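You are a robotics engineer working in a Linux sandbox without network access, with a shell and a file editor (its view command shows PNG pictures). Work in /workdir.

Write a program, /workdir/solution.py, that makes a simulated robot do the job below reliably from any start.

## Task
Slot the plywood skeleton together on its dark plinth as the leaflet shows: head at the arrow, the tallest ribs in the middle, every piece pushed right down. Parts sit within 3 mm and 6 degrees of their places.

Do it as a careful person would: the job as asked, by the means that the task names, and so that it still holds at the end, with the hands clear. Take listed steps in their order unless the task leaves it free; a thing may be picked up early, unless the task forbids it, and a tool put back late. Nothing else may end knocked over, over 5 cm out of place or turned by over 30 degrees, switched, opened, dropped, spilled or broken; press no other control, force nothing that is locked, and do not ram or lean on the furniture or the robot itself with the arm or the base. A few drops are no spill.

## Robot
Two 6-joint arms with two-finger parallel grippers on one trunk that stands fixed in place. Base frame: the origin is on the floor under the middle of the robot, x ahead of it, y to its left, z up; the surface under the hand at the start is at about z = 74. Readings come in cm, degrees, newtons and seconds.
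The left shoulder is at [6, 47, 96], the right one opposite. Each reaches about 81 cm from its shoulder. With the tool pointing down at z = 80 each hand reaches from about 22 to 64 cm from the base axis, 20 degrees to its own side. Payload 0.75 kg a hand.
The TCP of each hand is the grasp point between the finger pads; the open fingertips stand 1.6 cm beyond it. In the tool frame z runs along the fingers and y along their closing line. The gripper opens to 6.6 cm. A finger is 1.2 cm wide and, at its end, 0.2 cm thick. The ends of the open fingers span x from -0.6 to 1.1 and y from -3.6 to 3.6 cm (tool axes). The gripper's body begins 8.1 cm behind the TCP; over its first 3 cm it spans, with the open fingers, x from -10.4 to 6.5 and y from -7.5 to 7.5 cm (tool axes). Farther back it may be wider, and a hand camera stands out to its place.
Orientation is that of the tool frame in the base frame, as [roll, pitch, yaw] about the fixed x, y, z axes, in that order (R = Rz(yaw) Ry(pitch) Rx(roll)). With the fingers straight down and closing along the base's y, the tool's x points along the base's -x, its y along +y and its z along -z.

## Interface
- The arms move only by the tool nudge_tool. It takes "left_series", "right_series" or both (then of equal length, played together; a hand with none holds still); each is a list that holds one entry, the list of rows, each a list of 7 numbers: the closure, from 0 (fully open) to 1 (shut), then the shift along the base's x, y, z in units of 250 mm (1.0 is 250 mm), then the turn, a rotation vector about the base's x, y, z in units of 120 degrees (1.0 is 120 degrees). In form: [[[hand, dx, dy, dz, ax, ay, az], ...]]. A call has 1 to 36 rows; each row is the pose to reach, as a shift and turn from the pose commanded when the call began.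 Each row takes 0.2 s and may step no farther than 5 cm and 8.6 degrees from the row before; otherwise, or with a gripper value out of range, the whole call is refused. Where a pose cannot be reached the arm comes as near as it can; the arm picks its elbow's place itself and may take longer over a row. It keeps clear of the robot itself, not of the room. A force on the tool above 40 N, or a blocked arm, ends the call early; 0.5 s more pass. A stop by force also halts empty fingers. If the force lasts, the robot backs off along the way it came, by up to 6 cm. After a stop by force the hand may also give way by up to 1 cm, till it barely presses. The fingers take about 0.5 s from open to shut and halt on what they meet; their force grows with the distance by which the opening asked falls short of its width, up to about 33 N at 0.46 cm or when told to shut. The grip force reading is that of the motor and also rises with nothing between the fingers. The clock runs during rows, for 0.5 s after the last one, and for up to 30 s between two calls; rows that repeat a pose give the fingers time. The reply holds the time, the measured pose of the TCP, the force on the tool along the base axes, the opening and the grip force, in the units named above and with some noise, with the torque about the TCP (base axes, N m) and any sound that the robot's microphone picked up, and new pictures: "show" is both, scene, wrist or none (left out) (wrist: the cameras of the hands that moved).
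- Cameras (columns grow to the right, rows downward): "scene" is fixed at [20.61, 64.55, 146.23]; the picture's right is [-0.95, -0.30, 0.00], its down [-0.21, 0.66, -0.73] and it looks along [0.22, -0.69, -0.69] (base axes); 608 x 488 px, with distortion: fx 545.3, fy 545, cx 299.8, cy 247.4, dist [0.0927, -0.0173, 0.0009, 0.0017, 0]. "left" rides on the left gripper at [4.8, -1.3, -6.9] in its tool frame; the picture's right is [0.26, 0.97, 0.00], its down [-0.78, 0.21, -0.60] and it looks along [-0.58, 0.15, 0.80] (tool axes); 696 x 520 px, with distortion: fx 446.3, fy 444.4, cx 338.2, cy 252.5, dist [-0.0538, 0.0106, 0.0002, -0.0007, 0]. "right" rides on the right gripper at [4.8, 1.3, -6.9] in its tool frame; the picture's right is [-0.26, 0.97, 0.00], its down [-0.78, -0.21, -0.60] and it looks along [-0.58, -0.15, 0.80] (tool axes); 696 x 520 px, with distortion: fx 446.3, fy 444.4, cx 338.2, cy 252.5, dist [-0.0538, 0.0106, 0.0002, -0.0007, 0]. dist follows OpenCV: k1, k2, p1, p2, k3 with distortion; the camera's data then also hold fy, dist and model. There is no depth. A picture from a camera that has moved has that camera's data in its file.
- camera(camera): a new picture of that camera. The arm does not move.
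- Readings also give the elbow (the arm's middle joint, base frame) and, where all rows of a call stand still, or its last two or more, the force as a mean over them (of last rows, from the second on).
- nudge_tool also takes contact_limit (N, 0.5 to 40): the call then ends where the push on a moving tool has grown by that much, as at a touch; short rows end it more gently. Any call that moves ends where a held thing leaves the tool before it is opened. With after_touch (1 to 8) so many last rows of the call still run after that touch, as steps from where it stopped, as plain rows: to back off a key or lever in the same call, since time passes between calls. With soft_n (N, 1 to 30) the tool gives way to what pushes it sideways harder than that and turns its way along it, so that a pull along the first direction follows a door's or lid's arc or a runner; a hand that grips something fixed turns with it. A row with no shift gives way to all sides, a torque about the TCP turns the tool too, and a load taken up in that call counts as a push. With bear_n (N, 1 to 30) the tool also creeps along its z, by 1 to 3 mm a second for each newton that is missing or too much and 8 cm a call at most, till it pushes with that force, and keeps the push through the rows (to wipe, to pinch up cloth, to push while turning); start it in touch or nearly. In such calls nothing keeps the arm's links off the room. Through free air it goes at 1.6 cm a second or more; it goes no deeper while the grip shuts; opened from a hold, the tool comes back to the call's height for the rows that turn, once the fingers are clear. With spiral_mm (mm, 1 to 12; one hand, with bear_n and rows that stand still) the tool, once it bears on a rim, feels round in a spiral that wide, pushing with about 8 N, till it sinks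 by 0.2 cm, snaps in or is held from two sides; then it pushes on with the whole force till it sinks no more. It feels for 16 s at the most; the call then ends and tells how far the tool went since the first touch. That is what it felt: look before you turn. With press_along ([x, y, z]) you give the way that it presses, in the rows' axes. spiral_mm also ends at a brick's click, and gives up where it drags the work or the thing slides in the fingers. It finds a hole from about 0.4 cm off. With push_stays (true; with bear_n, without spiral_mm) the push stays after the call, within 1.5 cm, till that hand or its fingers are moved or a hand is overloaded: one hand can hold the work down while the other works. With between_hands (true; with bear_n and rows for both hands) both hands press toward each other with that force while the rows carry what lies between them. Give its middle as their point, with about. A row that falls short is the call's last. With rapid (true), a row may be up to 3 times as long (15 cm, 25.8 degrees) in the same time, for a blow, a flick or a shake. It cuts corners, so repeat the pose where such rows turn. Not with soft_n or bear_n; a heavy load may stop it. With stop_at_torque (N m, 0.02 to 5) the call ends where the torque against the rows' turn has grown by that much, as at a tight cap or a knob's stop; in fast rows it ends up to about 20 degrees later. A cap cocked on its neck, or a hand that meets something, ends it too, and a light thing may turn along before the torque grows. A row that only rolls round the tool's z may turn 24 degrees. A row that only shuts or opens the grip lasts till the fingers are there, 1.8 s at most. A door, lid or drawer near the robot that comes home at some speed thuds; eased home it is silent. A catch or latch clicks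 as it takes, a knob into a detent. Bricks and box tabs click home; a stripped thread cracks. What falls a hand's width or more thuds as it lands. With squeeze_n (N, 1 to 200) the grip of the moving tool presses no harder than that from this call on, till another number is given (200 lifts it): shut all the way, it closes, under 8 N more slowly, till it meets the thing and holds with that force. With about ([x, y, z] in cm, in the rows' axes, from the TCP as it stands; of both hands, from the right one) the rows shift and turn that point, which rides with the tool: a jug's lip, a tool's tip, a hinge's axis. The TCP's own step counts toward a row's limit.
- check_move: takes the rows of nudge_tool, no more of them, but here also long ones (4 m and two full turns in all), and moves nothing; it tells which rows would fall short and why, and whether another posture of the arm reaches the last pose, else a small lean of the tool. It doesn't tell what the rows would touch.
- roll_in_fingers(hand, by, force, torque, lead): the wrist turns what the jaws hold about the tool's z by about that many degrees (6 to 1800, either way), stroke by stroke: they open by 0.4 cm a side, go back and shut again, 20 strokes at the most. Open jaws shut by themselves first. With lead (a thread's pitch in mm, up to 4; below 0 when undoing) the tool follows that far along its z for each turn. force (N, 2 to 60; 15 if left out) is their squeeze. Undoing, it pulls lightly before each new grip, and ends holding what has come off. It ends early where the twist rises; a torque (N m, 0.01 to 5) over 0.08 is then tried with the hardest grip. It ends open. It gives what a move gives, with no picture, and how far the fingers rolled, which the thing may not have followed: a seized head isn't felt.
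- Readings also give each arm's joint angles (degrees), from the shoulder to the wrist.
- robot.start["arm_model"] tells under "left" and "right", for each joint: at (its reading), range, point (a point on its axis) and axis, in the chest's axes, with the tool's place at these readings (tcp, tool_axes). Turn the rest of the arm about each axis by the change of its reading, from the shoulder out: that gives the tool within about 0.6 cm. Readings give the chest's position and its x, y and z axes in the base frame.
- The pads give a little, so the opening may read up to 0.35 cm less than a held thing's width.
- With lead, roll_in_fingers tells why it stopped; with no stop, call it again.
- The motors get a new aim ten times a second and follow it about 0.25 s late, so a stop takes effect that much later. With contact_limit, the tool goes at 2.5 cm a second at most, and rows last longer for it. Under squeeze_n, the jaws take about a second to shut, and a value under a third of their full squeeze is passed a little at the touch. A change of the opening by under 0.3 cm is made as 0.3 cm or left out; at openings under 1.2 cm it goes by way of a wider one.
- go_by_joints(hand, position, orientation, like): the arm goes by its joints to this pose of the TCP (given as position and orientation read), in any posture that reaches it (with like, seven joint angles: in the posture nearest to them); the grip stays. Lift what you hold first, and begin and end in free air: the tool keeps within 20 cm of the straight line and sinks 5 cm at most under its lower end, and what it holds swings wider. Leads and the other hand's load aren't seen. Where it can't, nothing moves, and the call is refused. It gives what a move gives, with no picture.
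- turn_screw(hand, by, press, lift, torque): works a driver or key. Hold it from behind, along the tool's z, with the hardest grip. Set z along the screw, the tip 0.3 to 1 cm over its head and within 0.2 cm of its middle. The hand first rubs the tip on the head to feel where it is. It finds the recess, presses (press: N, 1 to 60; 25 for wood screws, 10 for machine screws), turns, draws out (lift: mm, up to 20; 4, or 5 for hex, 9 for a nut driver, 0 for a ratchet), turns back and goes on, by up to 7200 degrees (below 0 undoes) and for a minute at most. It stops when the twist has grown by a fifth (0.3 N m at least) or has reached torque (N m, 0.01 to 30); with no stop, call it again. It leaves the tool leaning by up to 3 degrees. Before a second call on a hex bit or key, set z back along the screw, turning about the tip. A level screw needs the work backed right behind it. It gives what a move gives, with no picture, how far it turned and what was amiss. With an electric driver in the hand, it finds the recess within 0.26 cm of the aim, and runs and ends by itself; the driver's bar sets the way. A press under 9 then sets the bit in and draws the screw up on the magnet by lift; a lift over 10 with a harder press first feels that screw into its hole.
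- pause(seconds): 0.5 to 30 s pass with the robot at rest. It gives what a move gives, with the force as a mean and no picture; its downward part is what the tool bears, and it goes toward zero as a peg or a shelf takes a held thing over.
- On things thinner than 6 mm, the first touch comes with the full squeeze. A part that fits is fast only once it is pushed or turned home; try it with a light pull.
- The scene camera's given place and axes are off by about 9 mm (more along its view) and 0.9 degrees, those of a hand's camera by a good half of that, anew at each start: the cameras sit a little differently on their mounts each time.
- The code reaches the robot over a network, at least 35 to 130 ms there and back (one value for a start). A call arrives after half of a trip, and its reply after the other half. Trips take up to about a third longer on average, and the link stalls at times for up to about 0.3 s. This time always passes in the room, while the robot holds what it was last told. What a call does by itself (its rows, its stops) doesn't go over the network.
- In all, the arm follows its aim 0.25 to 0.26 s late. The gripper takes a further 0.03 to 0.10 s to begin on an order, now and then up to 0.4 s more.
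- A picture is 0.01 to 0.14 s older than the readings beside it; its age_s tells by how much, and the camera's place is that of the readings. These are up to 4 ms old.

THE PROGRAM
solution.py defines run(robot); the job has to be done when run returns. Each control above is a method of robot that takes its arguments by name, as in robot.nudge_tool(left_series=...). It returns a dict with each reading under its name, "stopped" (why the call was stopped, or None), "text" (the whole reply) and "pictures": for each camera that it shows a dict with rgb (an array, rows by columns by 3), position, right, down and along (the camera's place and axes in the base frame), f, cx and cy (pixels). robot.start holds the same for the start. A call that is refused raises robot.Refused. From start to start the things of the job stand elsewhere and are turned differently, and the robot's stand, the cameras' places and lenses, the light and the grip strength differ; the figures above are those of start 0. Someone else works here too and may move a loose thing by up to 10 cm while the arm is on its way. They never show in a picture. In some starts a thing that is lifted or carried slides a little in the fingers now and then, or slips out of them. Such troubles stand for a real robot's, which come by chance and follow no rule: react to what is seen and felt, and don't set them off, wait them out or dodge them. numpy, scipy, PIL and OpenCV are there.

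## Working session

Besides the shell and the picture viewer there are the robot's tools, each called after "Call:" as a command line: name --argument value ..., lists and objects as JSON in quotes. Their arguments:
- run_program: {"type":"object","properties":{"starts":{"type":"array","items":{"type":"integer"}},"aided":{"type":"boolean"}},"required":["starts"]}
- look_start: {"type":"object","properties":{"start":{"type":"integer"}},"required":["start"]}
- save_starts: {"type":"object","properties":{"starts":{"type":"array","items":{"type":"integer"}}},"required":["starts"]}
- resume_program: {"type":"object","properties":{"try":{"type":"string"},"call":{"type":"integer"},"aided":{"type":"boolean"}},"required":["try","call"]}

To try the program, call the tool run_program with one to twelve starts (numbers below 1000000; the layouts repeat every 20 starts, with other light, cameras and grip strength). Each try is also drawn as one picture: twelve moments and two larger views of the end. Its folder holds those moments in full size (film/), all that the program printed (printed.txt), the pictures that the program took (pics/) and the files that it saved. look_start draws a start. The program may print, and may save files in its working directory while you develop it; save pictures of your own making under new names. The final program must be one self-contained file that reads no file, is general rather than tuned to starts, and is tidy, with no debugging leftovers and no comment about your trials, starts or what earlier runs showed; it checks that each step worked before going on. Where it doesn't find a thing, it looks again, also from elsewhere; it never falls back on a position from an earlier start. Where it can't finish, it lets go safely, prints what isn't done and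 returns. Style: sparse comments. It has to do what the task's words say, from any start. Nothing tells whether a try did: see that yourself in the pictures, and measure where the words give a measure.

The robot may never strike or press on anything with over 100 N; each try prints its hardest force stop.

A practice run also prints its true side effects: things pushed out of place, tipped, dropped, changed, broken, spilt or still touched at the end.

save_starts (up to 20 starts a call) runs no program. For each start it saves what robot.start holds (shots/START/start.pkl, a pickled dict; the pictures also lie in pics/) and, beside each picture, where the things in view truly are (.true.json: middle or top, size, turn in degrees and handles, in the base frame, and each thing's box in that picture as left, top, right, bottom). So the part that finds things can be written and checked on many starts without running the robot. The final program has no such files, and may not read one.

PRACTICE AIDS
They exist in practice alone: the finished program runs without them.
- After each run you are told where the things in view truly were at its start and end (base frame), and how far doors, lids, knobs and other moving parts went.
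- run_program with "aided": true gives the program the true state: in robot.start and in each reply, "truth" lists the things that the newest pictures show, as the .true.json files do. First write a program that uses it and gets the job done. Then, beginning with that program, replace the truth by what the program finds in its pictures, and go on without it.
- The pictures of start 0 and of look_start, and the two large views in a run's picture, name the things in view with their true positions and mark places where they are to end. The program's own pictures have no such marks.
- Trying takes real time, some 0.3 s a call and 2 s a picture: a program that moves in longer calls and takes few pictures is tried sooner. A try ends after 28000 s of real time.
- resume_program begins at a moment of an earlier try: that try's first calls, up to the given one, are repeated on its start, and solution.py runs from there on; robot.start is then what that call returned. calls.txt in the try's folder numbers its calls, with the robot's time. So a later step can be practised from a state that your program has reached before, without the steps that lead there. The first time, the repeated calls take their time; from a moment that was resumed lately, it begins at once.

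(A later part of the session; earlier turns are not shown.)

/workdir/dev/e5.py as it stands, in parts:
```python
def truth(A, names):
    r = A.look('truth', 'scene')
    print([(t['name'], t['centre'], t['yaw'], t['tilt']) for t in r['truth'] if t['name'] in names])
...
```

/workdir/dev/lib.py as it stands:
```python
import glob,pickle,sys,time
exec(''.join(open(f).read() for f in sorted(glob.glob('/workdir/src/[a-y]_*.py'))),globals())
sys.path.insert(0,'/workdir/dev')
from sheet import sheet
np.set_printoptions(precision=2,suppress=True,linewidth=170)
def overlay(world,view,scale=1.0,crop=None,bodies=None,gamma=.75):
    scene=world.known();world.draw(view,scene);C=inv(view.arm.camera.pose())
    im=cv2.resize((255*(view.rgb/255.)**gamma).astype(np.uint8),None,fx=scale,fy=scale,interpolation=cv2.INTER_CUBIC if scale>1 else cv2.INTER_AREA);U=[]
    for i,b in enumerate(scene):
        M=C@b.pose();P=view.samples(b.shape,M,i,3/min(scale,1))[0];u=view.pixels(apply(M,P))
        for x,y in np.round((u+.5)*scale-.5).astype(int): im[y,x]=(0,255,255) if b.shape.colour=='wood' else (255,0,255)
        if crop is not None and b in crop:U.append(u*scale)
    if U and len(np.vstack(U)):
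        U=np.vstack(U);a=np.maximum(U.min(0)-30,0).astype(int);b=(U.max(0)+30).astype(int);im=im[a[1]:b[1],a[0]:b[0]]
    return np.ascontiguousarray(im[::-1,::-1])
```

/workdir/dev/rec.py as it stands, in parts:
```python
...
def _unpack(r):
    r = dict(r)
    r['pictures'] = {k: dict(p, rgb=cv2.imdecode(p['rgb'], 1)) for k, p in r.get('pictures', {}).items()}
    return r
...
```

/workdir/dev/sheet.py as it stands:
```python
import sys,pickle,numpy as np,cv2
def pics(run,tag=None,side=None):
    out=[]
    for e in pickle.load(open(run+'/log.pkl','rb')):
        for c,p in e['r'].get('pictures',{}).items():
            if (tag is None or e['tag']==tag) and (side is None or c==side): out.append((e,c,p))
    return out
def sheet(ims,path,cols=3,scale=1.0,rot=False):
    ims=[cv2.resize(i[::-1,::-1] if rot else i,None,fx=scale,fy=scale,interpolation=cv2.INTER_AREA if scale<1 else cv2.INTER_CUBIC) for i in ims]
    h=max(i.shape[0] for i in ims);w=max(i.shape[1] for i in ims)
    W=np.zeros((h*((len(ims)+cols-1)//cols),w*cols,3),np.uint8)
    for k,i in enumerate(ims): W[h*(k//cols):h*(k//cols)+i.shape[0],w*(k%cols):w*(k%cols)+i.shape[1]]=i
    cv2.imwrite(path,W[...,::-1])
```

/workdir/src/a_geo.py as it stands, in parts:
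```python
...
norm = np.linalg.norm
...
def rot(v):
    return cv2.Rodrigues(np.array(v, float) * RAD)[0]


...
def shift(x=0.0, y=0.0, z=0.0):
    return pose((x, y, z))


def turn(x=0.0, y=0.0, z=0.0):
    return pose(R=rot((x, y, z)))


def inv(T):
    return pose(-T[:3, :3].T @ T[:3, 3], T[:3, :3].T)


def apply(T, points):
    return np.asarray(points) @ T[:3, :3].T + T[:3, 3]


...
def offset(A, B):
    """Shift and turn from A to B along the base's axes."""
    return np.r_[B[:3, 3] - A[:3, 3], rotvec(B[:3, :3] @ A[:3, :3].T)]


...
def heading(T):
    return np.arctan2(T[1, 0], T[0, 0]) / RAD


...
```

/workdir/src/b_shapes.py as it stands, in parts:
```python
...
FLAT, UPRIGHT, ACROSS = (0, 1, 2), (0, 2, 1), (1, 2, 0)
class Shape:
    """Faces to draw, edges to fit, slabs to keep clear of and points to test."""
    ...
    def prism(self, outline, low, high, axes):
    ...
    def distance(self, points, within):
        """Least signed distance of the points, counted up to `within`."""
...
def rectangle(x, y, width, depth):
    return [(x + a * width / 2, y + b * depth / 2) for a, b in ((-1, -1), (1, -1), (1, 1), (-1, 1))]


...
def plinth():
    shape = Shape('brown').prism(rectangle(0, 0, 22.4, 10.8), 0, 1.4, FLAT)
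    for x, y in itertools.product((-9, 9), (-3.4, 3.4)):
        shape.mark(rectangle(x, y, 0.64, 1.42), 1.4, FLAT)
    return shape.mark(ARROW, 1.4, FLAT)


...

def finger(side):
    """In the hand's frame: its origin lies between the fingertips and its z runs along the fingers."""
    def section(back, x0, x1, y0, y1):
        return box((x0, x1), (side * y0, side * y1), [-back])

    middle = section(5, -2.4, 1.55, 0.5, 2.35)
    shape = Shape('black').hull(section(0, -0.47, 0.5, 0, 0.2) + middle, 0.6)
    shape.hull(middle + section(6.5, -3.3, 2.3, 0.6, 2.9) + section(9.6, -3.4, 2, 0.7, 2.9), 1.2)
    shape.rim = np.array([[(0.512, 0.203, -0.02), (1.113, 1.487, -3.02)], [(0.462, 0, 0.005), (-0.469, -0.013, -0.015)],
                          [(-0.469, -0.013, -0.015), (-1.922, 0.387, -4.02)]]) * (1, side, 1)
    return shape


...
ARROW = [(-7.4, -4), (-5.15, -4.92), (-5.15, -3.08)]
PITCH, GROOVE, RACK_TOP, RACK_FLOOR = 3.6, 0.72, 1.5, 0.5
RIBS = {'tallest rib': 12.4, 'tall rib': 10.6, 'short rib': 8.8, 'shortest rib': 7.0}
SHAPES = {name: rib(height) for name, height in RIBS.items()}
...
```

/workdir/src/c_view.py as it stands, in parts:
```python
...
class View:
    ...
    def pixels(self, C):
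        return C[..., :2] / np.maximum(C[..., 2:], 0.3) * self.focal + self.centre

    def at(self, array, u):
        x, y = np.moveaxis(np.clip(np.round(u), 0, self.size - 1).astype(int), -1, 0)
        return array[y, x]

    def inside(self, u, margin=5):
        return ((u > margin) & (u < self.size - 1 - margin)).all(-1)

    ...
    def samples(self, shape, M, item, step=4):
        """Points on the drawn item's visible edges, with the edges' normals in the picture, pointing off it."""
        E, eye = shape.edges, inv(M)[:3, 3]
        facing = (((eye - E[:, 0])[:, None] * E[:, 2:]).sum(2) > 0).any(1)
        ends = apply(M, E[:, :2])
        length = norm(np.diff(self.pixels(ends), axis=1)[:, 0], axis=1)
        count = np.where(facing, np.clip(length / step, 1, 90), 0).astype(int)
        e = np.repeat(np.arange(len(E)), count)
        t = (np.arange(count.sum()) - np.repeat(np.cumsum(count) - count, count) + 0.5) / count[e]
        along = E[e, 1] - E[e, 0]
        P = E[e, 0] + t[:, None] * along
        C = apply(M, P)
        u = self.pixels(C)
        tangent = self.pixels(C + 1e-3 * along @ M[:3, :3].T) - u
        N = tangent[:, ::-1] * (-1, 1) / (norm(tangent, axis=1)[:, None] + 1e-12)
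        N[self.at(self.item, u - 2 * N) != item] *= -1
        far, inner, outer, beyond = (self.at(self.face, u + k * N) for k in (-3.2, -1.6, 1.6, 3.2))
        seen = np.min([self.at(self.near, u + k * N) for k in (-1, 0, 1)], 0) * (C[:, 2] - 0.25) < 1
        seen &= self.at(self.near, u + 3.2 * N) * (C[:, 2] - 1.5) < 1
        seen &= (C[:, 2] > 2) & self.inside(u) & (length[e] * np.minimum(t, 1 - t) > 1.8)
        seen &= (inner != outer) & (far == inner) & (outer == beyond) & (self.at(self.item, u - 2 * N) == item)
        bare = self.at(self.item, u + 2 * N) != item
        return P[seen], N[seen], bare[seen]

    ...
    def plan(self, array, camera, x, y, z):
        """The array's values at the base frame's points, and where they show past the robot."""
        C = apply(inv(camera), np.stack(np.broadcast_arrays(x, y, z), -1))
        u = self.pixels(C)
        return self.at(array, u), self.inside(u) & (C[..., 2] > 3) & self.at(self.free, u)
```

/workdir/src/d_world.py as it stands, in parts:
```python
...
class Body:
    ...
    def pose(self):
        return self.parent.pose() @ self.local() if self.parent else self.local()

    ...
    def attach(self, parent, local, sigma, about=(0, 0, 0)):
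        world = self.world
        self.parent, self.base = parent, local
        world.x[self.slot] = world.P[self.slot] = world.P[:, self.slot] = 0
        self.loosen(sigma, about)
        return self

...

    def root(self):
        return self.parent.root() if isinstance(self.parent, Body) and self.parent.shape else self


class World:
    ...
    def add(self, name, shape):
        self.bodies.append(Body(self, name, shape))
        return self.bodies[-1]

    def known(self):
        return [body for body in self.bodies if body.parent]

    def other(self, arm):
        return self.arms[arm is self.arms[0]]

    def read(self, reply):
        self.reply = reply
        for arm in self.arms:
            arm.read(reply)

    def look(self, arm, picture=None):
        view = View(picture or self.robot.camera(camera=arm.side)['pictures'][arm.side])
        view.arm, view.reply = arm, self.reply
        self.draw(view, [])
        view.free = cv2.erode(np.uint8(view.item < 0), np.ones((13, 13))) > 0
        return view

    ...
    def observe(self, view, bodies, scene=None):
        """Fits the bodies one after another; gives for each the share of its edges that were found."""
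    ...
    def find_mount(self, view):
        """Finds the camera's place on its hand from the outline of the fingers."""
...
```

Call:
run_program --starts '[2,5,9,10]' --aided true

```text
start 2: the program ran to its end; ended at 45 s after 23 calls; force stops 0; side effects: none; picture: runs/008_start2/film.png
truly, at the start (base frame, cm): dark plinth middle [51.9, -4.1, 74.7], turned -89.0 degrees; pair of legs middle [36.8, -6.5, 78.0], turned -90.0 degrees; pair of legs middle [37.6, -12.2, 78.0], turned -86.0 degrees; backbone middle [63.2, -8.5, 77.0], turned -83.0 degrees; shortest rib middle [36.8, 11.5, 78.0], turned -90.0 degrees; short rib middle [38.6, -26.6, 78.9], turned -86.0 degrees; tall rib middle [36.8, 0.7, 79.8], turned -90.0 degrees; tallest rib middle [36.8, 18.7, 80.7], turned -90.0 degrees; tallest rib middle [38.1, -19.4, 80.7], turned -86.0 degrees; tall rib middle [38.8, -30.2, 79.8], turned -86.0 degrees; short rib middle [36.8, 4.3, 78.9], turned -90.0 degrees; shortest rib middle [36.8, -2.9, 78.0], turned -90.0 degrees; tail bone middle [36.8, 15.1, 76.5], turned -90.0 degrees; tail bone middle [38.4, -23.0, 76.5], turned -86.0 degrees; neck crosspiece middle [37.9, -15.8, 75.9], turned -86.0 degrees; skull half middle [36.8, 7.9, 76.3], turned 0.0 degrees
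truly, at the end (base frame, cm): dark plinth middle [51.9, -4.1, 74.7], turned -89.0 degrees; pair of legs middle [36.8, -6.5, 78.0], turned -90.0 degrees; pair of legs middle [37.6, -12.2, 78.0], turned -86.0 degrees; backbone middle [63.2, -8.5, 77.0], turned -83.0 degrees; shortest rib middle [36.8, 11.5, 78.0], turned -90.0 degrees; short rib middle [38.6, -26.6, 78.9], turned -86.0 degrees; tall rib middle [36.8, 0.7, 79.8], turned -90.0 degrees; tallest rib middle [36.8, 18.7, 80.7], turned -90.0 degrees; tallest rib middle [38.1, -19.4, 80.7], turned -86.0 degrees; tall rib middle [38.8, -30.2, 79.8], turned -86.0 degrees; short rib middle [36.8, 4.3, 78.9], turned -90.0 degrees; shortest rib middle [36.8, -2.9, 78.0], turned -90.0 degrees; tail bone middle [36.8, 15.1, 76.5], turned -90.0 degrees; tail bone middle [38.4, -23.0, 76.5], turned -86.0 degrees; neck crosspiece middle [37.9, -15.8, 75.9], turned -86.0 degrees; skull half middle [36.8, 7.9, 76.3], turned 0.0 degrees
/workdir/runs/008_start2 True 07:22:21
None [ 0.03  0.07  0.31 -0.42 -0.33 -0.08]
None [-0.13 -0.13  0.17 -0.    0.    0.3 ]
None [ 0.    0.11  0.    0.46  0.19 -0.34]
None [ 0.05 -0.1   0.1  -0.28  0.15  0.38]
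None [ 0.07  0.15 -0.06  0.12  0.08 -0.31]
None [-0.02 -0.    0.08  0.21 -0.57  0.01]
None [ 0.12  0.13 -0.09  0.2  -0.36 -0.09]
None [ 0.02 -0.08  0.19 -0.46  0.19  0.14]
None [ 0.05  0.06  0.11  0.54  0.4  -0.25]
None [-0.    0.16  0.08 -0.    0.    0.1 ]
48.90551042556763 1.72581768

start 5: the program ran to its end; ended at 47 s after 23 calls; force stops 0; side effects: none; picture: runs/008_start5/film.png
truly, at the start (base frame, cm): dark plinth middle [43.5, -4.3, 74.7], turned -87.0 degrees; pair of legs middle [44.1, 11.9, 78.0], turned -70.0 degrees; pair of legs middle [28.4, -6.4, 78.0], turned -95.0 degrees; backbone middle [55.5, -0.1, 77.0], turned -88.0 degrees; shortest rib middle [37.9, 28.8, 78.0], turned -70.0 degrees; short rib middle [27.1, -20.8, 78.9], turned -95.0 degrees; tall rib middle [41.6, 18.7, 79.8], turned -70.0 degrees; tallest rib middle [35.5, 35.6, 80.7], turned -70.0 degrees; tallest rib middle [27.8, -13.6, 80.7], turned -95.0 degrees; tall rib middle [26.8, -24.4, 79.8], turned -95.0 degrees; short rib middle [40.4, 22.1, 78.9], turned -70.0 degrees; shortest rib middle [42.8, 15.3, 78.0], turned -70.0 degrees; tail bone middle [36.7, 32.2, 76.5], turned -70.0 degrees; tail bone middle [27.4, -17.2, 76.5], turned -95.0 degrees; neck crosspiece middle [28.1, -10.0, 75.9], turned -95.0 degrees; skull half middle [39.1, 25.4, 76.3], turned 20.0 degrees
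truly, at the end (base frame, cm): dark plinth middle [43.5, -4.3, 74.7], turned -87.0 degrees; pair of legs middle [44.1, 11.9, 78.0], turned -70.0 degrees; pair of legs middle [28.4, -6.4, 78.0], turned -95.0 degrees; backbone middle [55.5, -0.1, 77.0], turned -88.0 degrees; shortest rib middle [37.9, 28.8, 78.0], turned -70.0 degrees; short rib middle [27.1, -20.8, 78.9], turned -95.0 degrees; tall rib middle [41.6, 18.7, 79.8], turned -70.0 degrees; tallest rib middle [35.5, 35.6, 80.7], turned -70.0 degrees; tallest rib middle [27.8, -13.6, 80.7], turned -95.0 degrees; tall rib middle [26.8, -24.4, 79.8], turned -95.0 degrees; short rib middle [40.4, 22.1, 78.9], turned -70.0 degrees; shortest rib middle [42.8, 15.3, 78.0], turned -70.0 degrees; tail bone middle [36.7, 32.2, 76.5], turned -70.0 degrees; tail bone middle [27.4, -17.2, 76.5], turned -95.0 degrees; neck crosspiece middle [28.1, -10.0, 75.9], turned -95.0 degrees; skull half middle [39.1, 25.4, 76.3], turned 20.0 degrees
/workdir/runs/008_start5 True 07:22:21
None [ 0.01  0.13  0.15 -0.41 -0.11 -0.07]
None [-0.03 -0.19  0.3  -0.08 -0.29  0.2 ]
None [ 0.05 -0.04 -0.05  0.29 -0.08  0.24]
None [-0.01  0.04  0.03 -0.8   0.64  0.02]
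None [-0.01 -0.25  0.19 -0.02 -0.1  -0.39]
None [-0.16  0.06  0.12 -0.07 -0.27  0.22]
None [ 0.03 -0.15 -0.08 -0.02 -0.32 -0.11]
None [0.05 0.17 0.09 0.1  0.03 0.11]
None [-0.12  0.03  0.11 -0.09  0.48 -0.21]
None [ 0.09 -0.06  0.03  0.26  0.25  0.42]
50.34541201591492 1.71071126

start 9: the program ran to its end; ended at 46 s after 23 calls; force stops 0; side effects: none; picture: runs/008_start9/film.png
truly, at the start (base frame, cm): dark plinth middle [47.5, -13.7, 74.7], turned -99.0 degrees; pair of legs middle [33.4, -2.1, 78.0], turned -91.0 degrees; pair of legs middle [32.0, -9.8, 78.0], turned -91.0 degrees; backbone middle [58.8, -12.2, 77.0], turned -90.0 degrees; shortest rib middle [33.9, 15.9, 78.0], turned -91.0 degrees; short rib middle [31.7, -24.2, 78.9], turned -91.0 degrees; tall rib middle [33.6, 5.1, 79.8], turned -91.0 degrees; tallest rib middle [34.0, 23.1, 80.7], turned -91.0 degrees; tallest rib middle [31.8, -17.0, 80.7], turned -91.0 degrees; tall rib middle [31.6, -27.8, 79.8], turned -91.0 degrees; short rib middle [33.7, 8.7, 78.9], turned -91.0 degrees; shortest rib middle [33.5, 1.5, 78.0], turned -91.0 degrees; tail bone middle [34.0, 19.5, 76.5], turned -91.0 degrees; tail bone middle [31.7, -20.6, 76.5], turned -91.0 degrees; neck crosspiece middle [31.9, -13.4, 75.9], turned -91.0 degrees; skull half middle [33.7, 12.3, 76.3], turned -1.0 degrees
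truly, at the end (base frame, cm): dark plinth middle [47.5, -13.7, 74.7], turned -99.0 degrees; pair of legs middle [33.4, -2.1, 78.0], turned -91.0 degrees; pair of legs middle [32.0, -9.8, 78.0], turned -91.0 degrees; backbone middle [58.8, -12.2, 77.0], turned -90.0 degrees; shortest rib middle [33.9, 15.9, 78.0], turned -91.0 degrees; short rib middle [31.7, -24.2, 78.9], turned -91.0 degrees; tall rib middle [33.6, 5.1, 79.8], turned -91.0 degrees; tallest rib middle [34.0, 23.1, 80.7], turned -91.0 degrees; tallest rib middle [31.8, -17.0, 80.7], turned -91.0 degrees; tall rib middle [31.6, -27.8, 79.8], turned -91.0 degrees; short rib middle [33.7, 8.7, 78.9], turned -91.0 degrees; shortest rib middle [33.5, 1.5, 78.0], turned -91.0 degrees; tail bone middle [34.0, 19.5, 76.5], turned -91.0 degrees; tail bone middle [31.7, -20.6, 76.5], turned -91.0 degrees; neck crosspiece middle [31.9, -13.4, 75.9], turned -91.0 degrees; skull half middle [33.7, 12.3, 76.3], turned -1.0 degrees
/workdir/runs/008_start9 True 07:22:21
None [-0.09  0.1   0.33 -0.19 -0.12 -0.09]
None [ 0.07 -0.17  0.13 -0.05 -0.19 -0.1 ]
None [0.01 0.1  0.02 0.12 0.07 0.01]
None [ 0.   -0.07  0.12 -0.11  0.52  0.11]
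None [ 0.1  -0.24  0.01 -0.48  0.18 -0.11]
None [ 0.07 -0.02  0.32  0.03 -0.45  0.02]
None [-0.15 -0.07 -0.17 -0.02 -0.32 -0.21]
None [ 0.23  0.1   0.09 -0.12  0.07  0.39]
None [-0.21 -0.08  0.06  0.31  0.56 -0.21]
None [-0.12  0.33  0.14  0.48 -0.42  0.36]
46.22491693496704 1.7012916

start 10: the program ran to its end; ended at 45 s after 23 calls; force stops 0; side effects: none; picture: runs/008_start10/film.png
truly, at the start (base frame, cm): dark plinth middle [48.8, -6.3, 74.7], turned -95.0 degrees; pair of legs middle [32.4, -8.4, 78.0], turned -94.0 degrees; pair of legs middle [34.9, -20.5, 78.0], turned -92.0 degrees; backbone middle [60.0, -12.3, 77.0], turned -93.0 degrees; shortest rib middle [33.7, 9.6, 78.0], turned -94.0 degrees; short rib middle [34.5, -34.9, 78.9], turned -92.0 degrees; tall rib middle [32.9, -1.2, 79.8], turned -94.0 degrees; tallest rib middle [34.1, 16.8, 80.7], turned -94.0 degrees; tallest rib middle [34.7, -27.7, 80.7], turned -92.0 degrees; tall rib middle [34.4, -38.5, 79.8], turned -92.0 degrees; short rib middle [33.2, 2.4, 78.9], turned -94.0 degrees; shortest rib middle [32.7, -4.8, 78.0], turned -94.0 degrees; tail bone middle [33.9, 13.2, 76.5], turned -94.0 degrees; tail bone middle [34.6, -31.3, 76.5], turned -92.0 degrees; neck crosspiece middle [34.8, -24.1, 75.9], turned -92.0 degrees; skull half middle [33.4, 6.0, 76.3], turned -4.0 degrees
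truly, at the end (base frame, cm): dark plinth middle [48.8, -6.3, 74.7], turned -95.0 degrees; pair of legs middle [32.4, -8.4, 78.0], turned -94.0 degrees; pair of legs middle [34.9, -20.5, 78.0], turned -92.0 degrees; backbone middle [60.0, -12.3, 77.0], turned -93.0 degrees; shortest rib middle [33.7, 9.6, 78.0], turned -94.0 degrees; short rib middle [34.5, -34.9, 78.9], turned -92.0 degrees; tall rib middle [32.9, -1.2, 79.8], turned -94.0 degrees; tallest rib middle [34.1, 16.8, 80.7], turned -94.0 degrees; tallest rib middle [34.7, -27.7, 80.7], turned -92.0 degrees; tall rib middle [34.4, -38.5, 79.8], turned -92.0 degrees; short rib middle [33.2, 2.4, 78.9], turned -94.0 degrees; shortest rib middle [32.7, -4.8, 78.0], turned -94.0 degrees; tail bone middle [33.9, 13.2, 76.5], turned -94.0 degrees; tail bone middle [34.6, -31.3, 76.5], turned -92.0 degrees; neck crosspiece middle [34.8, -24.1, 75.9], turned -92.0 degrees; skull half middle [33.4, 6.0, 76.3], turned -4.0 degrees
/workdir/runs/008_start10 True 07:22:20
None [-0.01 -0.06  0.31 -0.24 -0.21 -0.19]
None [ 0.02 -0.16 -0.04  0.07 -0.12  0.11]
None [-0.08  0.02 -0.01 -0.07  0.12  0.29]
None [-0.13  0.25  0.11 -0.15  0.33 -0.05]
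None [-0.07 -0.27  0.03 -0.15  0.33 -0.33]
None [-0.06  0.15 -0.   -0.07 -0.27  0.12]
None [ 0.01  0.03 -0.22  0.   -0.   -0.3 ]
None [ 0.04  0.01  0.19  0.05 -0.19 -0.1 ]
None [-0.11 -0.05 -0.06  0.19  0.63  0.3 ]
None [ 0.02  0.08  0.2   0.05 -0.29 -0.03]
49.072487354278564 1.77697627
```

```bash
cd /workdir; ls runs
```

```text
002_start4
003_start0
004_start14
005_start14
005_start9
006_start14
007_start14
008_start10
008_start2
008_start5
008_start9
```

```bash
cd /workdir
cat >> dev/lib.py <<'E'
exec(open('/workdir/dev/rec.py').read(),globals())
def load(run): return [(n,k,_unpack(r)) for n,k,r in pickle.load(open(f'/workdir/runs/{run}/log.pkl','rb'))]
E
python - <<'E'
exec(open('/workdir/dev/lib.py').read())
L=load('008_start10');sheet([p['rgb'] for n,k,r in L if n=='camera' for p in r['pictures'].values()],'tmp/a.png',5,.45,True)
E
```

```text
(no output)
```

View /workdir/tmp/a.png

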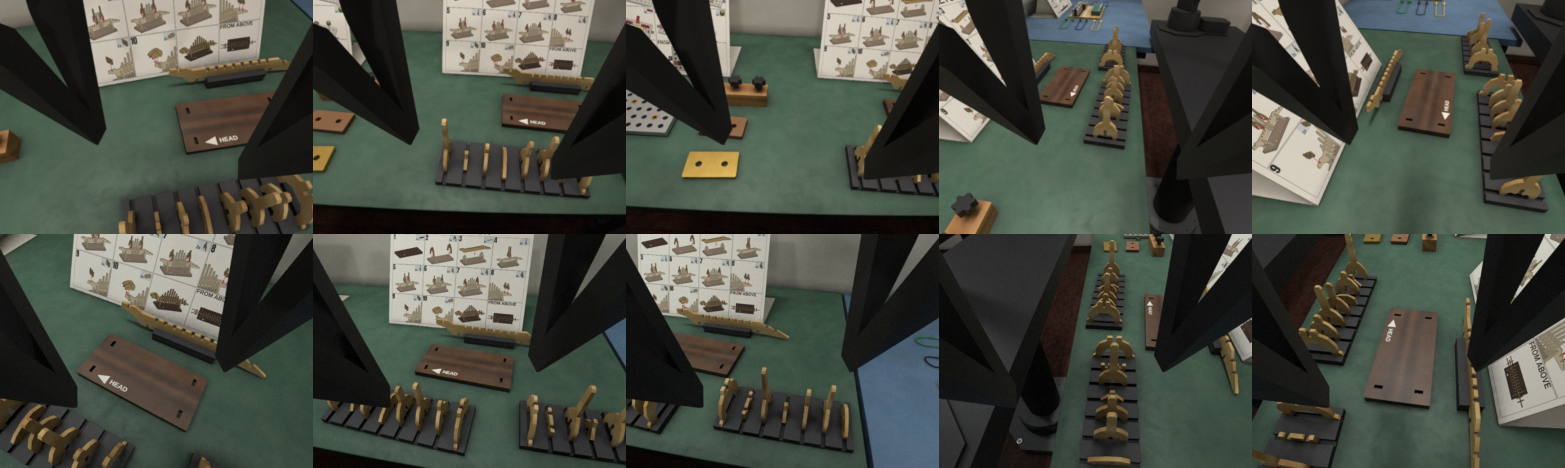

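```bash
cd /workdir/src; cat > f_find.py <<'E'
# ---------------------------------------------------------------- finding things

CELL = 0.4
GRID_X, GRID_Y = np.arange(14, 76, CELL), np.arange(-60, 60, CELL)
ON_TABLE = np.array([1, 1, 0.01, 0.03, 0.03, 3.0])
IN_GROOVE = np.array([0.35, 0.04, 0.01, 1.2, 0.2, 0.6])
KIT = [name for name in SHAPES if name != 'backbone' for _ in range(1 if name == 'neck crosspiece' else 2)]


def recalled(world, views):
    """Yields the views, each with the arms as they stood when it was taken."""
    now = world.reply
    try:
        for view in views:
            world.read(view.reply)
            yield view
    finally:
        world.read(now)


def mosaic(world, views, colours, height):
    """How much each spot at that height above the table shows one of the colours."""
    total, count = 0.4 * 0.05, 0.05
    for view in recalled(world, views):
        shade = np.max([view.colours[colour] for colour in colours], 0)
        value, seen = view.plan(shade, inv(world.table.pose()) @ view.arm.camera.pose(), GRID_X[:, None], GRID_Y, height)
        total, count = total + value * seen, count + seen
    return (total / count).astype(np.float32)


def best_places(layers, count, yaws):
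    """Matches layers of (map, [(polygon, weight)]) at all places; gives scores with poses on the table."""
    reach = int(max(norm(polygon, axis=1).max() for _, areas in layers for polygon, _ in areas) / CELL) + 1
    scores = []
    for yaw in yaws:
        score = 0
        for shade, areas in layers:
            kernel = np.zeros((2 * reach + 1,) * 2, np.float32)
            for polygon, weight in areas:
                mask = np.zeros(kernel.shape, np.uint8)
                corners = (np.array(polygon) @ rot((0, 0, yaw))[:2, :2].T / CELL + reach)[:, ::-1]
                cv2.fillPoly(mask, [np.round(corners * 16).astype(np.int32)], 1, shift=4)
                kernel += mask * np.float32(weight / mask.sum())
            score = score + cv2.filter2D(shade, -1, kernel, borderType=cv2.BORDER_CONSTANT)
        scores.append(score)
    scores, places = np.array(scores), []
    for _ in range(count):
        k, i, j = np.unravel_index(scores.argmax(), scores.shape)
        places.append((scores[k, i, j], shift(GRID_X[i], GRID_Y[j]) @ turn(z=yaws[k])))
        scores[abs((yaws - yaws[k] + 180) % 360 - 180) < 25, max(i - 6, 0):i + 7, max(j - 6, 0):j + 7] = -9
    return places


def framed(width, depth, rim=1.0):
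    """A filled rectangle that counts for a match, in a frame that counts against it."""
    sides = [(rectangle(k * (width + rim + 0.4) / 2, 0, rim, depth), -0.2) for k in (1, -1)]
    sides += [(rectangle(0, k * (depth + rim + 0.4) / 2, width, rim), -0.2) for k in (1, -1)]
    return [(rectangle(0, 0, width - 0.4, depth - 0.4), 1)] + sides


def plinth_places(world, views):
    yaws = np.arange(0, 360, 4)
    layers = [(mosaic(world, views, ['brown'], 1.4), framed(22.4, 10.8)),
              (mosaic(world, views, ['white'], 1.4), [(rectangle(-4.2, -4, 6.4, 1.6), 0.5)])]
    return best_places(layers, 2, yaws)


def rack_places(world, views, body):
    shade = mosaic(world, views, ['grey', 'wood'], RACK_TOP)
    return best_places([(shade, framed(9.4, len(body.shape.grooves) * PITCH))], 3, np.arange(-90, 90, 3))


def holder_places(world, views):
    def stripe(x0, x1, weight):
        return [(rectangle((x0 + x1) / 2, y, x1 - x0, 0.5), weight * w) for y, w in ((0, 1), (2.5, -0.25), (-2.5, -0.25))]

    upper = stripe(-15, 10, 1) + stripe(13, 18, -0.2) + stripe(-20, -16.5, -0.2)
    lower = stripe(8, 16, 0.4) + stripe(-18, -13, -0.2)
    layers = [(mosaic(world, views, ['wood'], HOLDER_FLOOR + z), areas) for z, areas in ((2.6, upper), (0.3, lower))]
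    return best_places(layers, 4, np.arange(0, 360, 3))


def confirm(world, views, body, places, fitted, sigma=1.0):
    """Puts the body at that one of the places where its edges fit best."""
    def fit(place):
        body.attach(world.table, place, ON_TABLE * (sigma, sigma, 1, 1, 1, sigma))
        return sum(share or 0 for view in recalled(world, views) for share in world.observe(view, fitted).values())

    def shown(view):
        u = view.pixels(apply(inv(view.arm.camera.pose()) @ world.table.pose() @ place @ fitted[0].offset(body),
                              fitted[0].shape.points))
        return np.mean(view.inside(u) & view.at(view.free, u)) * np.ptp(u, axis=0).max() ** 0.3

    before, best, every = world.snapshot(), (0.55, None), views
    for _, place in places:
        if any(other.parent is world.table and other is not body and other.shape.colour != 'wood' and
               other.shape.distance(apply(inv(other.local()) @ place, [(0, 0, 1)]), 2) < 2 for other in world.bodies):
            continue
        ranks = [shown(view) for view in recalled(world, every)]
        views = [every[i] for i in np.argsort(ranks)[::-1][:3]]
        score = fit(place) / len(views)
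        if score > best[0]:
            best = score, world.snapshot()
        world.restore(before)
    if best[1]:
        world.restore(best[1])
    return bool(best[1])


def name_parts(world, views, racks):
    """Matches the kit's pieces to the outlines that stand in the racks' grooves."""
    x, z = np.meshgrid(np.arange(-5, 5, 0.2), np.arange(1.3, 13, 0.2))
    grooves = [(rack, shift(0, y, RACK_FLOOR)) for rack in racks for y in rack.shape.grooves]
    wood = [[] for _ in grooves]
    for view in recalled(world, views):
        for found, (rack, local) in zip(wood, grooves):
            value, seen = view.plan(view.colours['wood'], inv(rack.pose() @ local) @ view.arm.camera.pose(), x, 0, z)
            found.append(np.where(seen, value, 0.8))
    wood = [np.sort(found, 0)[:2].mean(0) - 0.5 for found in wood]

    def mask(name, way, along):
        corners = (SHAPES[name].outline * (way, 1) + (along + 5, -1.3)) / 0.2
        return cv2.fillPoly(np.zeros(x.shape, np.uint8), [np.round(corners * 16).astype(np.int32)], 1, shift=4)

    stands = [(way, along) for way in (1, -1) for along in np.arange(-2.4, 2.5, 0.2)]
    scores = {name: np.einsum('gij,sij->gs', wood, [mask(name, *stand) for stand in stands]) for name in set(KIT)}
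    table = np.array([scores[name].max(1) for name in KIT])
    parts = []
    for k, g in zip(*linear_sum_assignment(-table)):
        name, (rack, local) = KIT[k], grooves[g]
        way, along = stands[scores[name][g].argmax()]
        flipped = 180 * (way < 0 and name == 'skull half')
        parts.append(world.add(name, SHAPES[name]).attach(rack, local @ shift(along) @ turn(z=flipped), IN_GROOVE))
    return parts


E
python - <<'E'
import re
s=open('d_world.py').read()
s=s.replace('''    def root(self):''','''    def offset(self, forebear):
        return np.eye(4) if self is forebear else self.parent.offset(forebear) @ self.local()

    def root(self):''')
s=s.replace('''    def read(self, reply):
        self.reply = reply''','''    def snapshot(self):
        return self.x.copy(), self.P.copy(), [(body.parent, body.base) for body in self.bodies]

    def restore(self, snapshot):
        self.x, self.P = snapshot[0].copy(), snapshot[1].copy()
        for body, (body.parent, body.base) in zip(self.bodies, snapshot[2]):
            pass

    def read(self, reply):
        self.reply = reply''')
s=s.replace('''        for body, (body.parent, body.base) in zip(self.bodies, snapshot[2]):
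            pass
''','''        for body, link in zip(self.bodies, snapshot[2]):
            body.parent, body.base = link
''')
s=s.replace("return [body for body in self.bodies if body.parent]","return [body for body in self.bodies if body.parent and body.root().parent]")
open('d_world.py','w').write(s)
s=open('c_view.py').read()
s=s.replace("        bare = self.at(self.item, u + 2 * N) != item\n","""        if shape.colour != 'wood':
            seen &= np.max([self.at(self.colours['wood'], u + k * N) for k in (-2, 2)], 0) < 0.6
        bare = self.at(self.item, u + 2 * N) != item
""")
open('c_view.py','w').write(s)
s=open('b_shapes.py').read()
s=s.replace("def finger(side):","""def holder():
    return Shape('grey').prism(rectangle(0, 0, 14, 3), 0, 2.4, FLAT)


def finger(side):""").replace("PITCH, GROOVE, RACK_TOP, RACK_FLOOR = 3.6, 0.72, 1.5, 0.5","PITCH, GROOVE, RACK_TOP, RACK_FLOOR, HOLDER_FLOOR = 3.6, 0.72, 1.5, 0.5, 1.2")
open('b_shapes.py','w').write(s)
E
cd ..; cat > tmp/t2.py <<'E'
exec(open('/workdir/dev/lib.py').read())
run=sys.argv[1];L=load(run)
class Rb: start=L[0][2]
w=World(Rb);t0=time.time()
for a in w.arms: w.find_mount(w.look(a,Rb.start['pictures'][a.side]))
views=[];truth={}
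for n,k,r in L[1:]:
    if n=='camera':
        views.append(w.look(w.arms[k['camera']=='right'],r['pictures'][k['camera']]))
    else: w.read(r)
    for t in r.get('truth',[]): truth[(t['name'],tuple(t['centre']))]=t
pl=w.add('plinth',plinth());racks=[w.add('rack',rack(8)),w.add('rack',rack(7))];ho=w.add('holder',holder());bb=w.add('backbone',SHAPES['backbone']).attach(ho,shift(z=HOLDER_FLOOR),IN_GROOVE)
cnt=[v.colours['brown'][v.free].sum() for v in views]
c=[(plinth_places(w,[views[i]]),i) for i in np.argsort(cnt)[::-1][:4]];print([(round(p[0][0],2),i) for p,i in c])
places,i=max(c,key=lambda p:p[0][0][0])
print(confirm(w,[views[i]],pl,places,[pl],3),time.time()-t0)
for v in recalled(w,views): print(w.observe(v,[pl])[pl],np.array(w.last),end=' ')
print();print(pl.pose()[:3,3],heading(pl.pose()),time.time()-t0)
for r in racks:
    P=rack_places(w,views,r);print([(round(s,2),T[:2,3],heading(T).round()) for s,T in P]);print(confirm(w,views,r,P,[r]),r.pose()[:3,3],heading(r.pose()),time.time()-t0)
P=holder_places(w,views);print([(round(s,2),T[:2,3],heading(T).round()) for s,T in P]);print(confirm(w,views,ho,P,[bb]),apply(bb.pose(),(1.2,0,1.85)),heading(bb.pose()),time.time()-t0)
for v in recalled(w,views): print([s and round(s,2) for s in w.observe(v,[pl,*racks,bb]).values()],end='')
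parts=name_parts(w,views,racks);print()
for v in recalled(w,views): print([s and int(s*100) for s in w.observe(v,parts).values()])
for p in parts:
    c=apply(p.pose(),np.r_[(p.shape.outline[:,0].max()+p.shape.outline[:,0].min())/2,0,p.shape.height/2]);m=[k for k in truth if k[0]==p.name]
    if m: print(p.name,min((c-k[1] for k in m),key=norm),end='; ')
print();print([(k,t['yaw']) for k,t in truth.items() if k[0] in('dark plinth','backbone') or 'rack' in k[0] or 'holder' in k[0]],time.time()-t0)
for a in w.arms:print(w.x[a.errors])
sheet([overlay(w,v,.75) for v in recalled(w,[views[i] for i in(0,1,4,5,6,9)])],'tmp/a.png',3)
pickle.dump((w.x,w.P),open('tmp/state.pkl','wb'))
E
python tmp/t2.py 008_start10
```

```text
[(np.float32(0.74), np.int64(9)), (np.float32(0.99), np.int64(5)), (np.float32(0.8), np.int64(0)), (np.float32(0.91), np.int64(3))]
True 2.369664192199707
1.0 [170.     1.     6.82] 0.9807692307692307 [104.     0.98  10.23] 0.95 [20.    0.95  0.63] 0.9886363636363636 [88.    0.99  3.77] 1.0 [158.     1.     1.89] 0.993485342019544 [307.     0.99   0.58] 1.0 [170.    1.    4.1] 1.0 [96.    1.    1.59] 0.8571428571428571 [56.    0.86  6.59] 0.9958847736625515 [243.     1.     0.29] 
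[48.81 -6.81 73.95] -95.08633740306402 3.077272653579712
[(np.float32(0.66), array([33.2,  4. ]), np.float64(-3.0)), (np.float32(0.62), array([ 34.8, -31.2]), np.float64(-3.0)), (np.float32(0.58), array([ 34.4, -34. ]), np.float64(0.0))]
True [33.01  3.91 74.  ] -3.8567315320935878 3.814337730407715
[(np.float32(0.61), array([ 34.4, -31.6]), np.float64(0.0)), (np.float32(0.57), array([33.6,  6.4]), np.float64(-3.0)), (np.float32(0.55), array([33.2,  1.6]), np.float64(-6.0))]
True [ 34.45 -31.74  73.93] -1.457202859667144 4.178574800491333
[(np.float32(1.2), array([ 60. , -12.4]), np.float64(-93.0)), (np.float32(1.05), array([ 59.6, -15.2]), np.float64(-90.0)), (np.float32(1.04), array([60.4, -9.6]), np.float64(-93.0)), (np.float32(0.89), array([ 59.2, -17.2]), np.float64(78.0))]
True [ 59.87 -12.81  77.04] -93.06501068589435 5.502589464187622
[np.float64(1.0), np.float64(0.71), None, np.float64(0.87)][np.float64(0.99), np.float64(0.61), None, np.float64(0.69)][np.float64(0.95), np.float64(0.53), None, np.float64(0.67)][np.float64(1.0), np.float64(0.74), np.float64(0.72), None][np.float64(0.99), np.float64(0.54), np.float64(0.72), np.float64(0.8)][np.float64(1.0), np.float64(0.71), np.float64(0.67), np.float64(0.87)][np.float64(1.0), np.float64(0.77), np.float64(0.71), np.float64(0.75)][np.float64(0.71), 0.0, 0.0, 0.0][np.float64(0.67), np.float64(0.69), np.float64(0.67), 0.0][np.float64(1.0), np.float64(0.71), np.float64(0.48), np.float64(0.84)]
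[None, 100, 93, None, 93, None, 92, 91, None, 83, 100, None, None, 95, None]
[None, 78, 92, None, 98, None, None, 82, None, 91, 100, None, None, 96, None]
[None, 88, None, None, None, None, None, None, None, None, None, None, None, None, None]
[86, 79, 69, None, 86, None, None, 90, 70, 65, None, None, None, None, None]
[63, 86, 91, 78, 92, 85, 90, None, 94, 96, None, None, None, 100, None]
[None, None, 95, None, 90, None, 96, 81, None, 97, None, None, None, 93, None]
[96, None, 93, None, 94, 96, 94, 86, 93, 96, None, 97, 92, 89, None]
[94, None, None, 90, None, 91, None, None, 96, 94, None, 88, 81, None, 73]
[93, 91, 70, 96, None, 97, None, None, 90, 79, None, 86, 100, None, 0.0]
[100, 97, 93, None, 98, None, 88, 95, 94, 94, None, None, 94, 93, None]
tallest rib [-0.08 -0.38  0.12]; tallest rib [-0.11 -0.41  0.08]; tall rib [-0.11 -0.33  0.1 ]; tall rib [-0.04 -0.38  0.12]; short rib [-0.17 -0.34  0.09]; short rib [-0.07 -0.39  0.12]; shortest rib [-0.15 -0.32  0.1 ]; shortest rib [-0.18 -0.38  0.08]; pair of legs [-0.11 -0.38  0.16]; pair of legs [-0.09 -0.3   0.15]; tail bone [-0.14 -0.39  0.13]; tail bone [-0.08 -0.39  0.19]; neck crosspiece [-0.09 -0.4   0.13]; skull half [-0.18 -0.36  0.09]; skull half [  0.88 -48.54   0.13]; 
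[(('dark plinth', (48.8, -6.3, 74.7)), -95.0), (('backbone', (60.0, -12.3, 77.0)), -93.0)] 7.724072456359863
[-0.53 -0.22  0.98  2.38 -0.23  0.39  0.   -0.11 -0.84 -2.92 -0.43  0.  ]
[ 1.71  0.32  0.16 -4.9   0.35 -5.55  0.   -0.07 -0.81 -0.46  0.29  0.  ]
```

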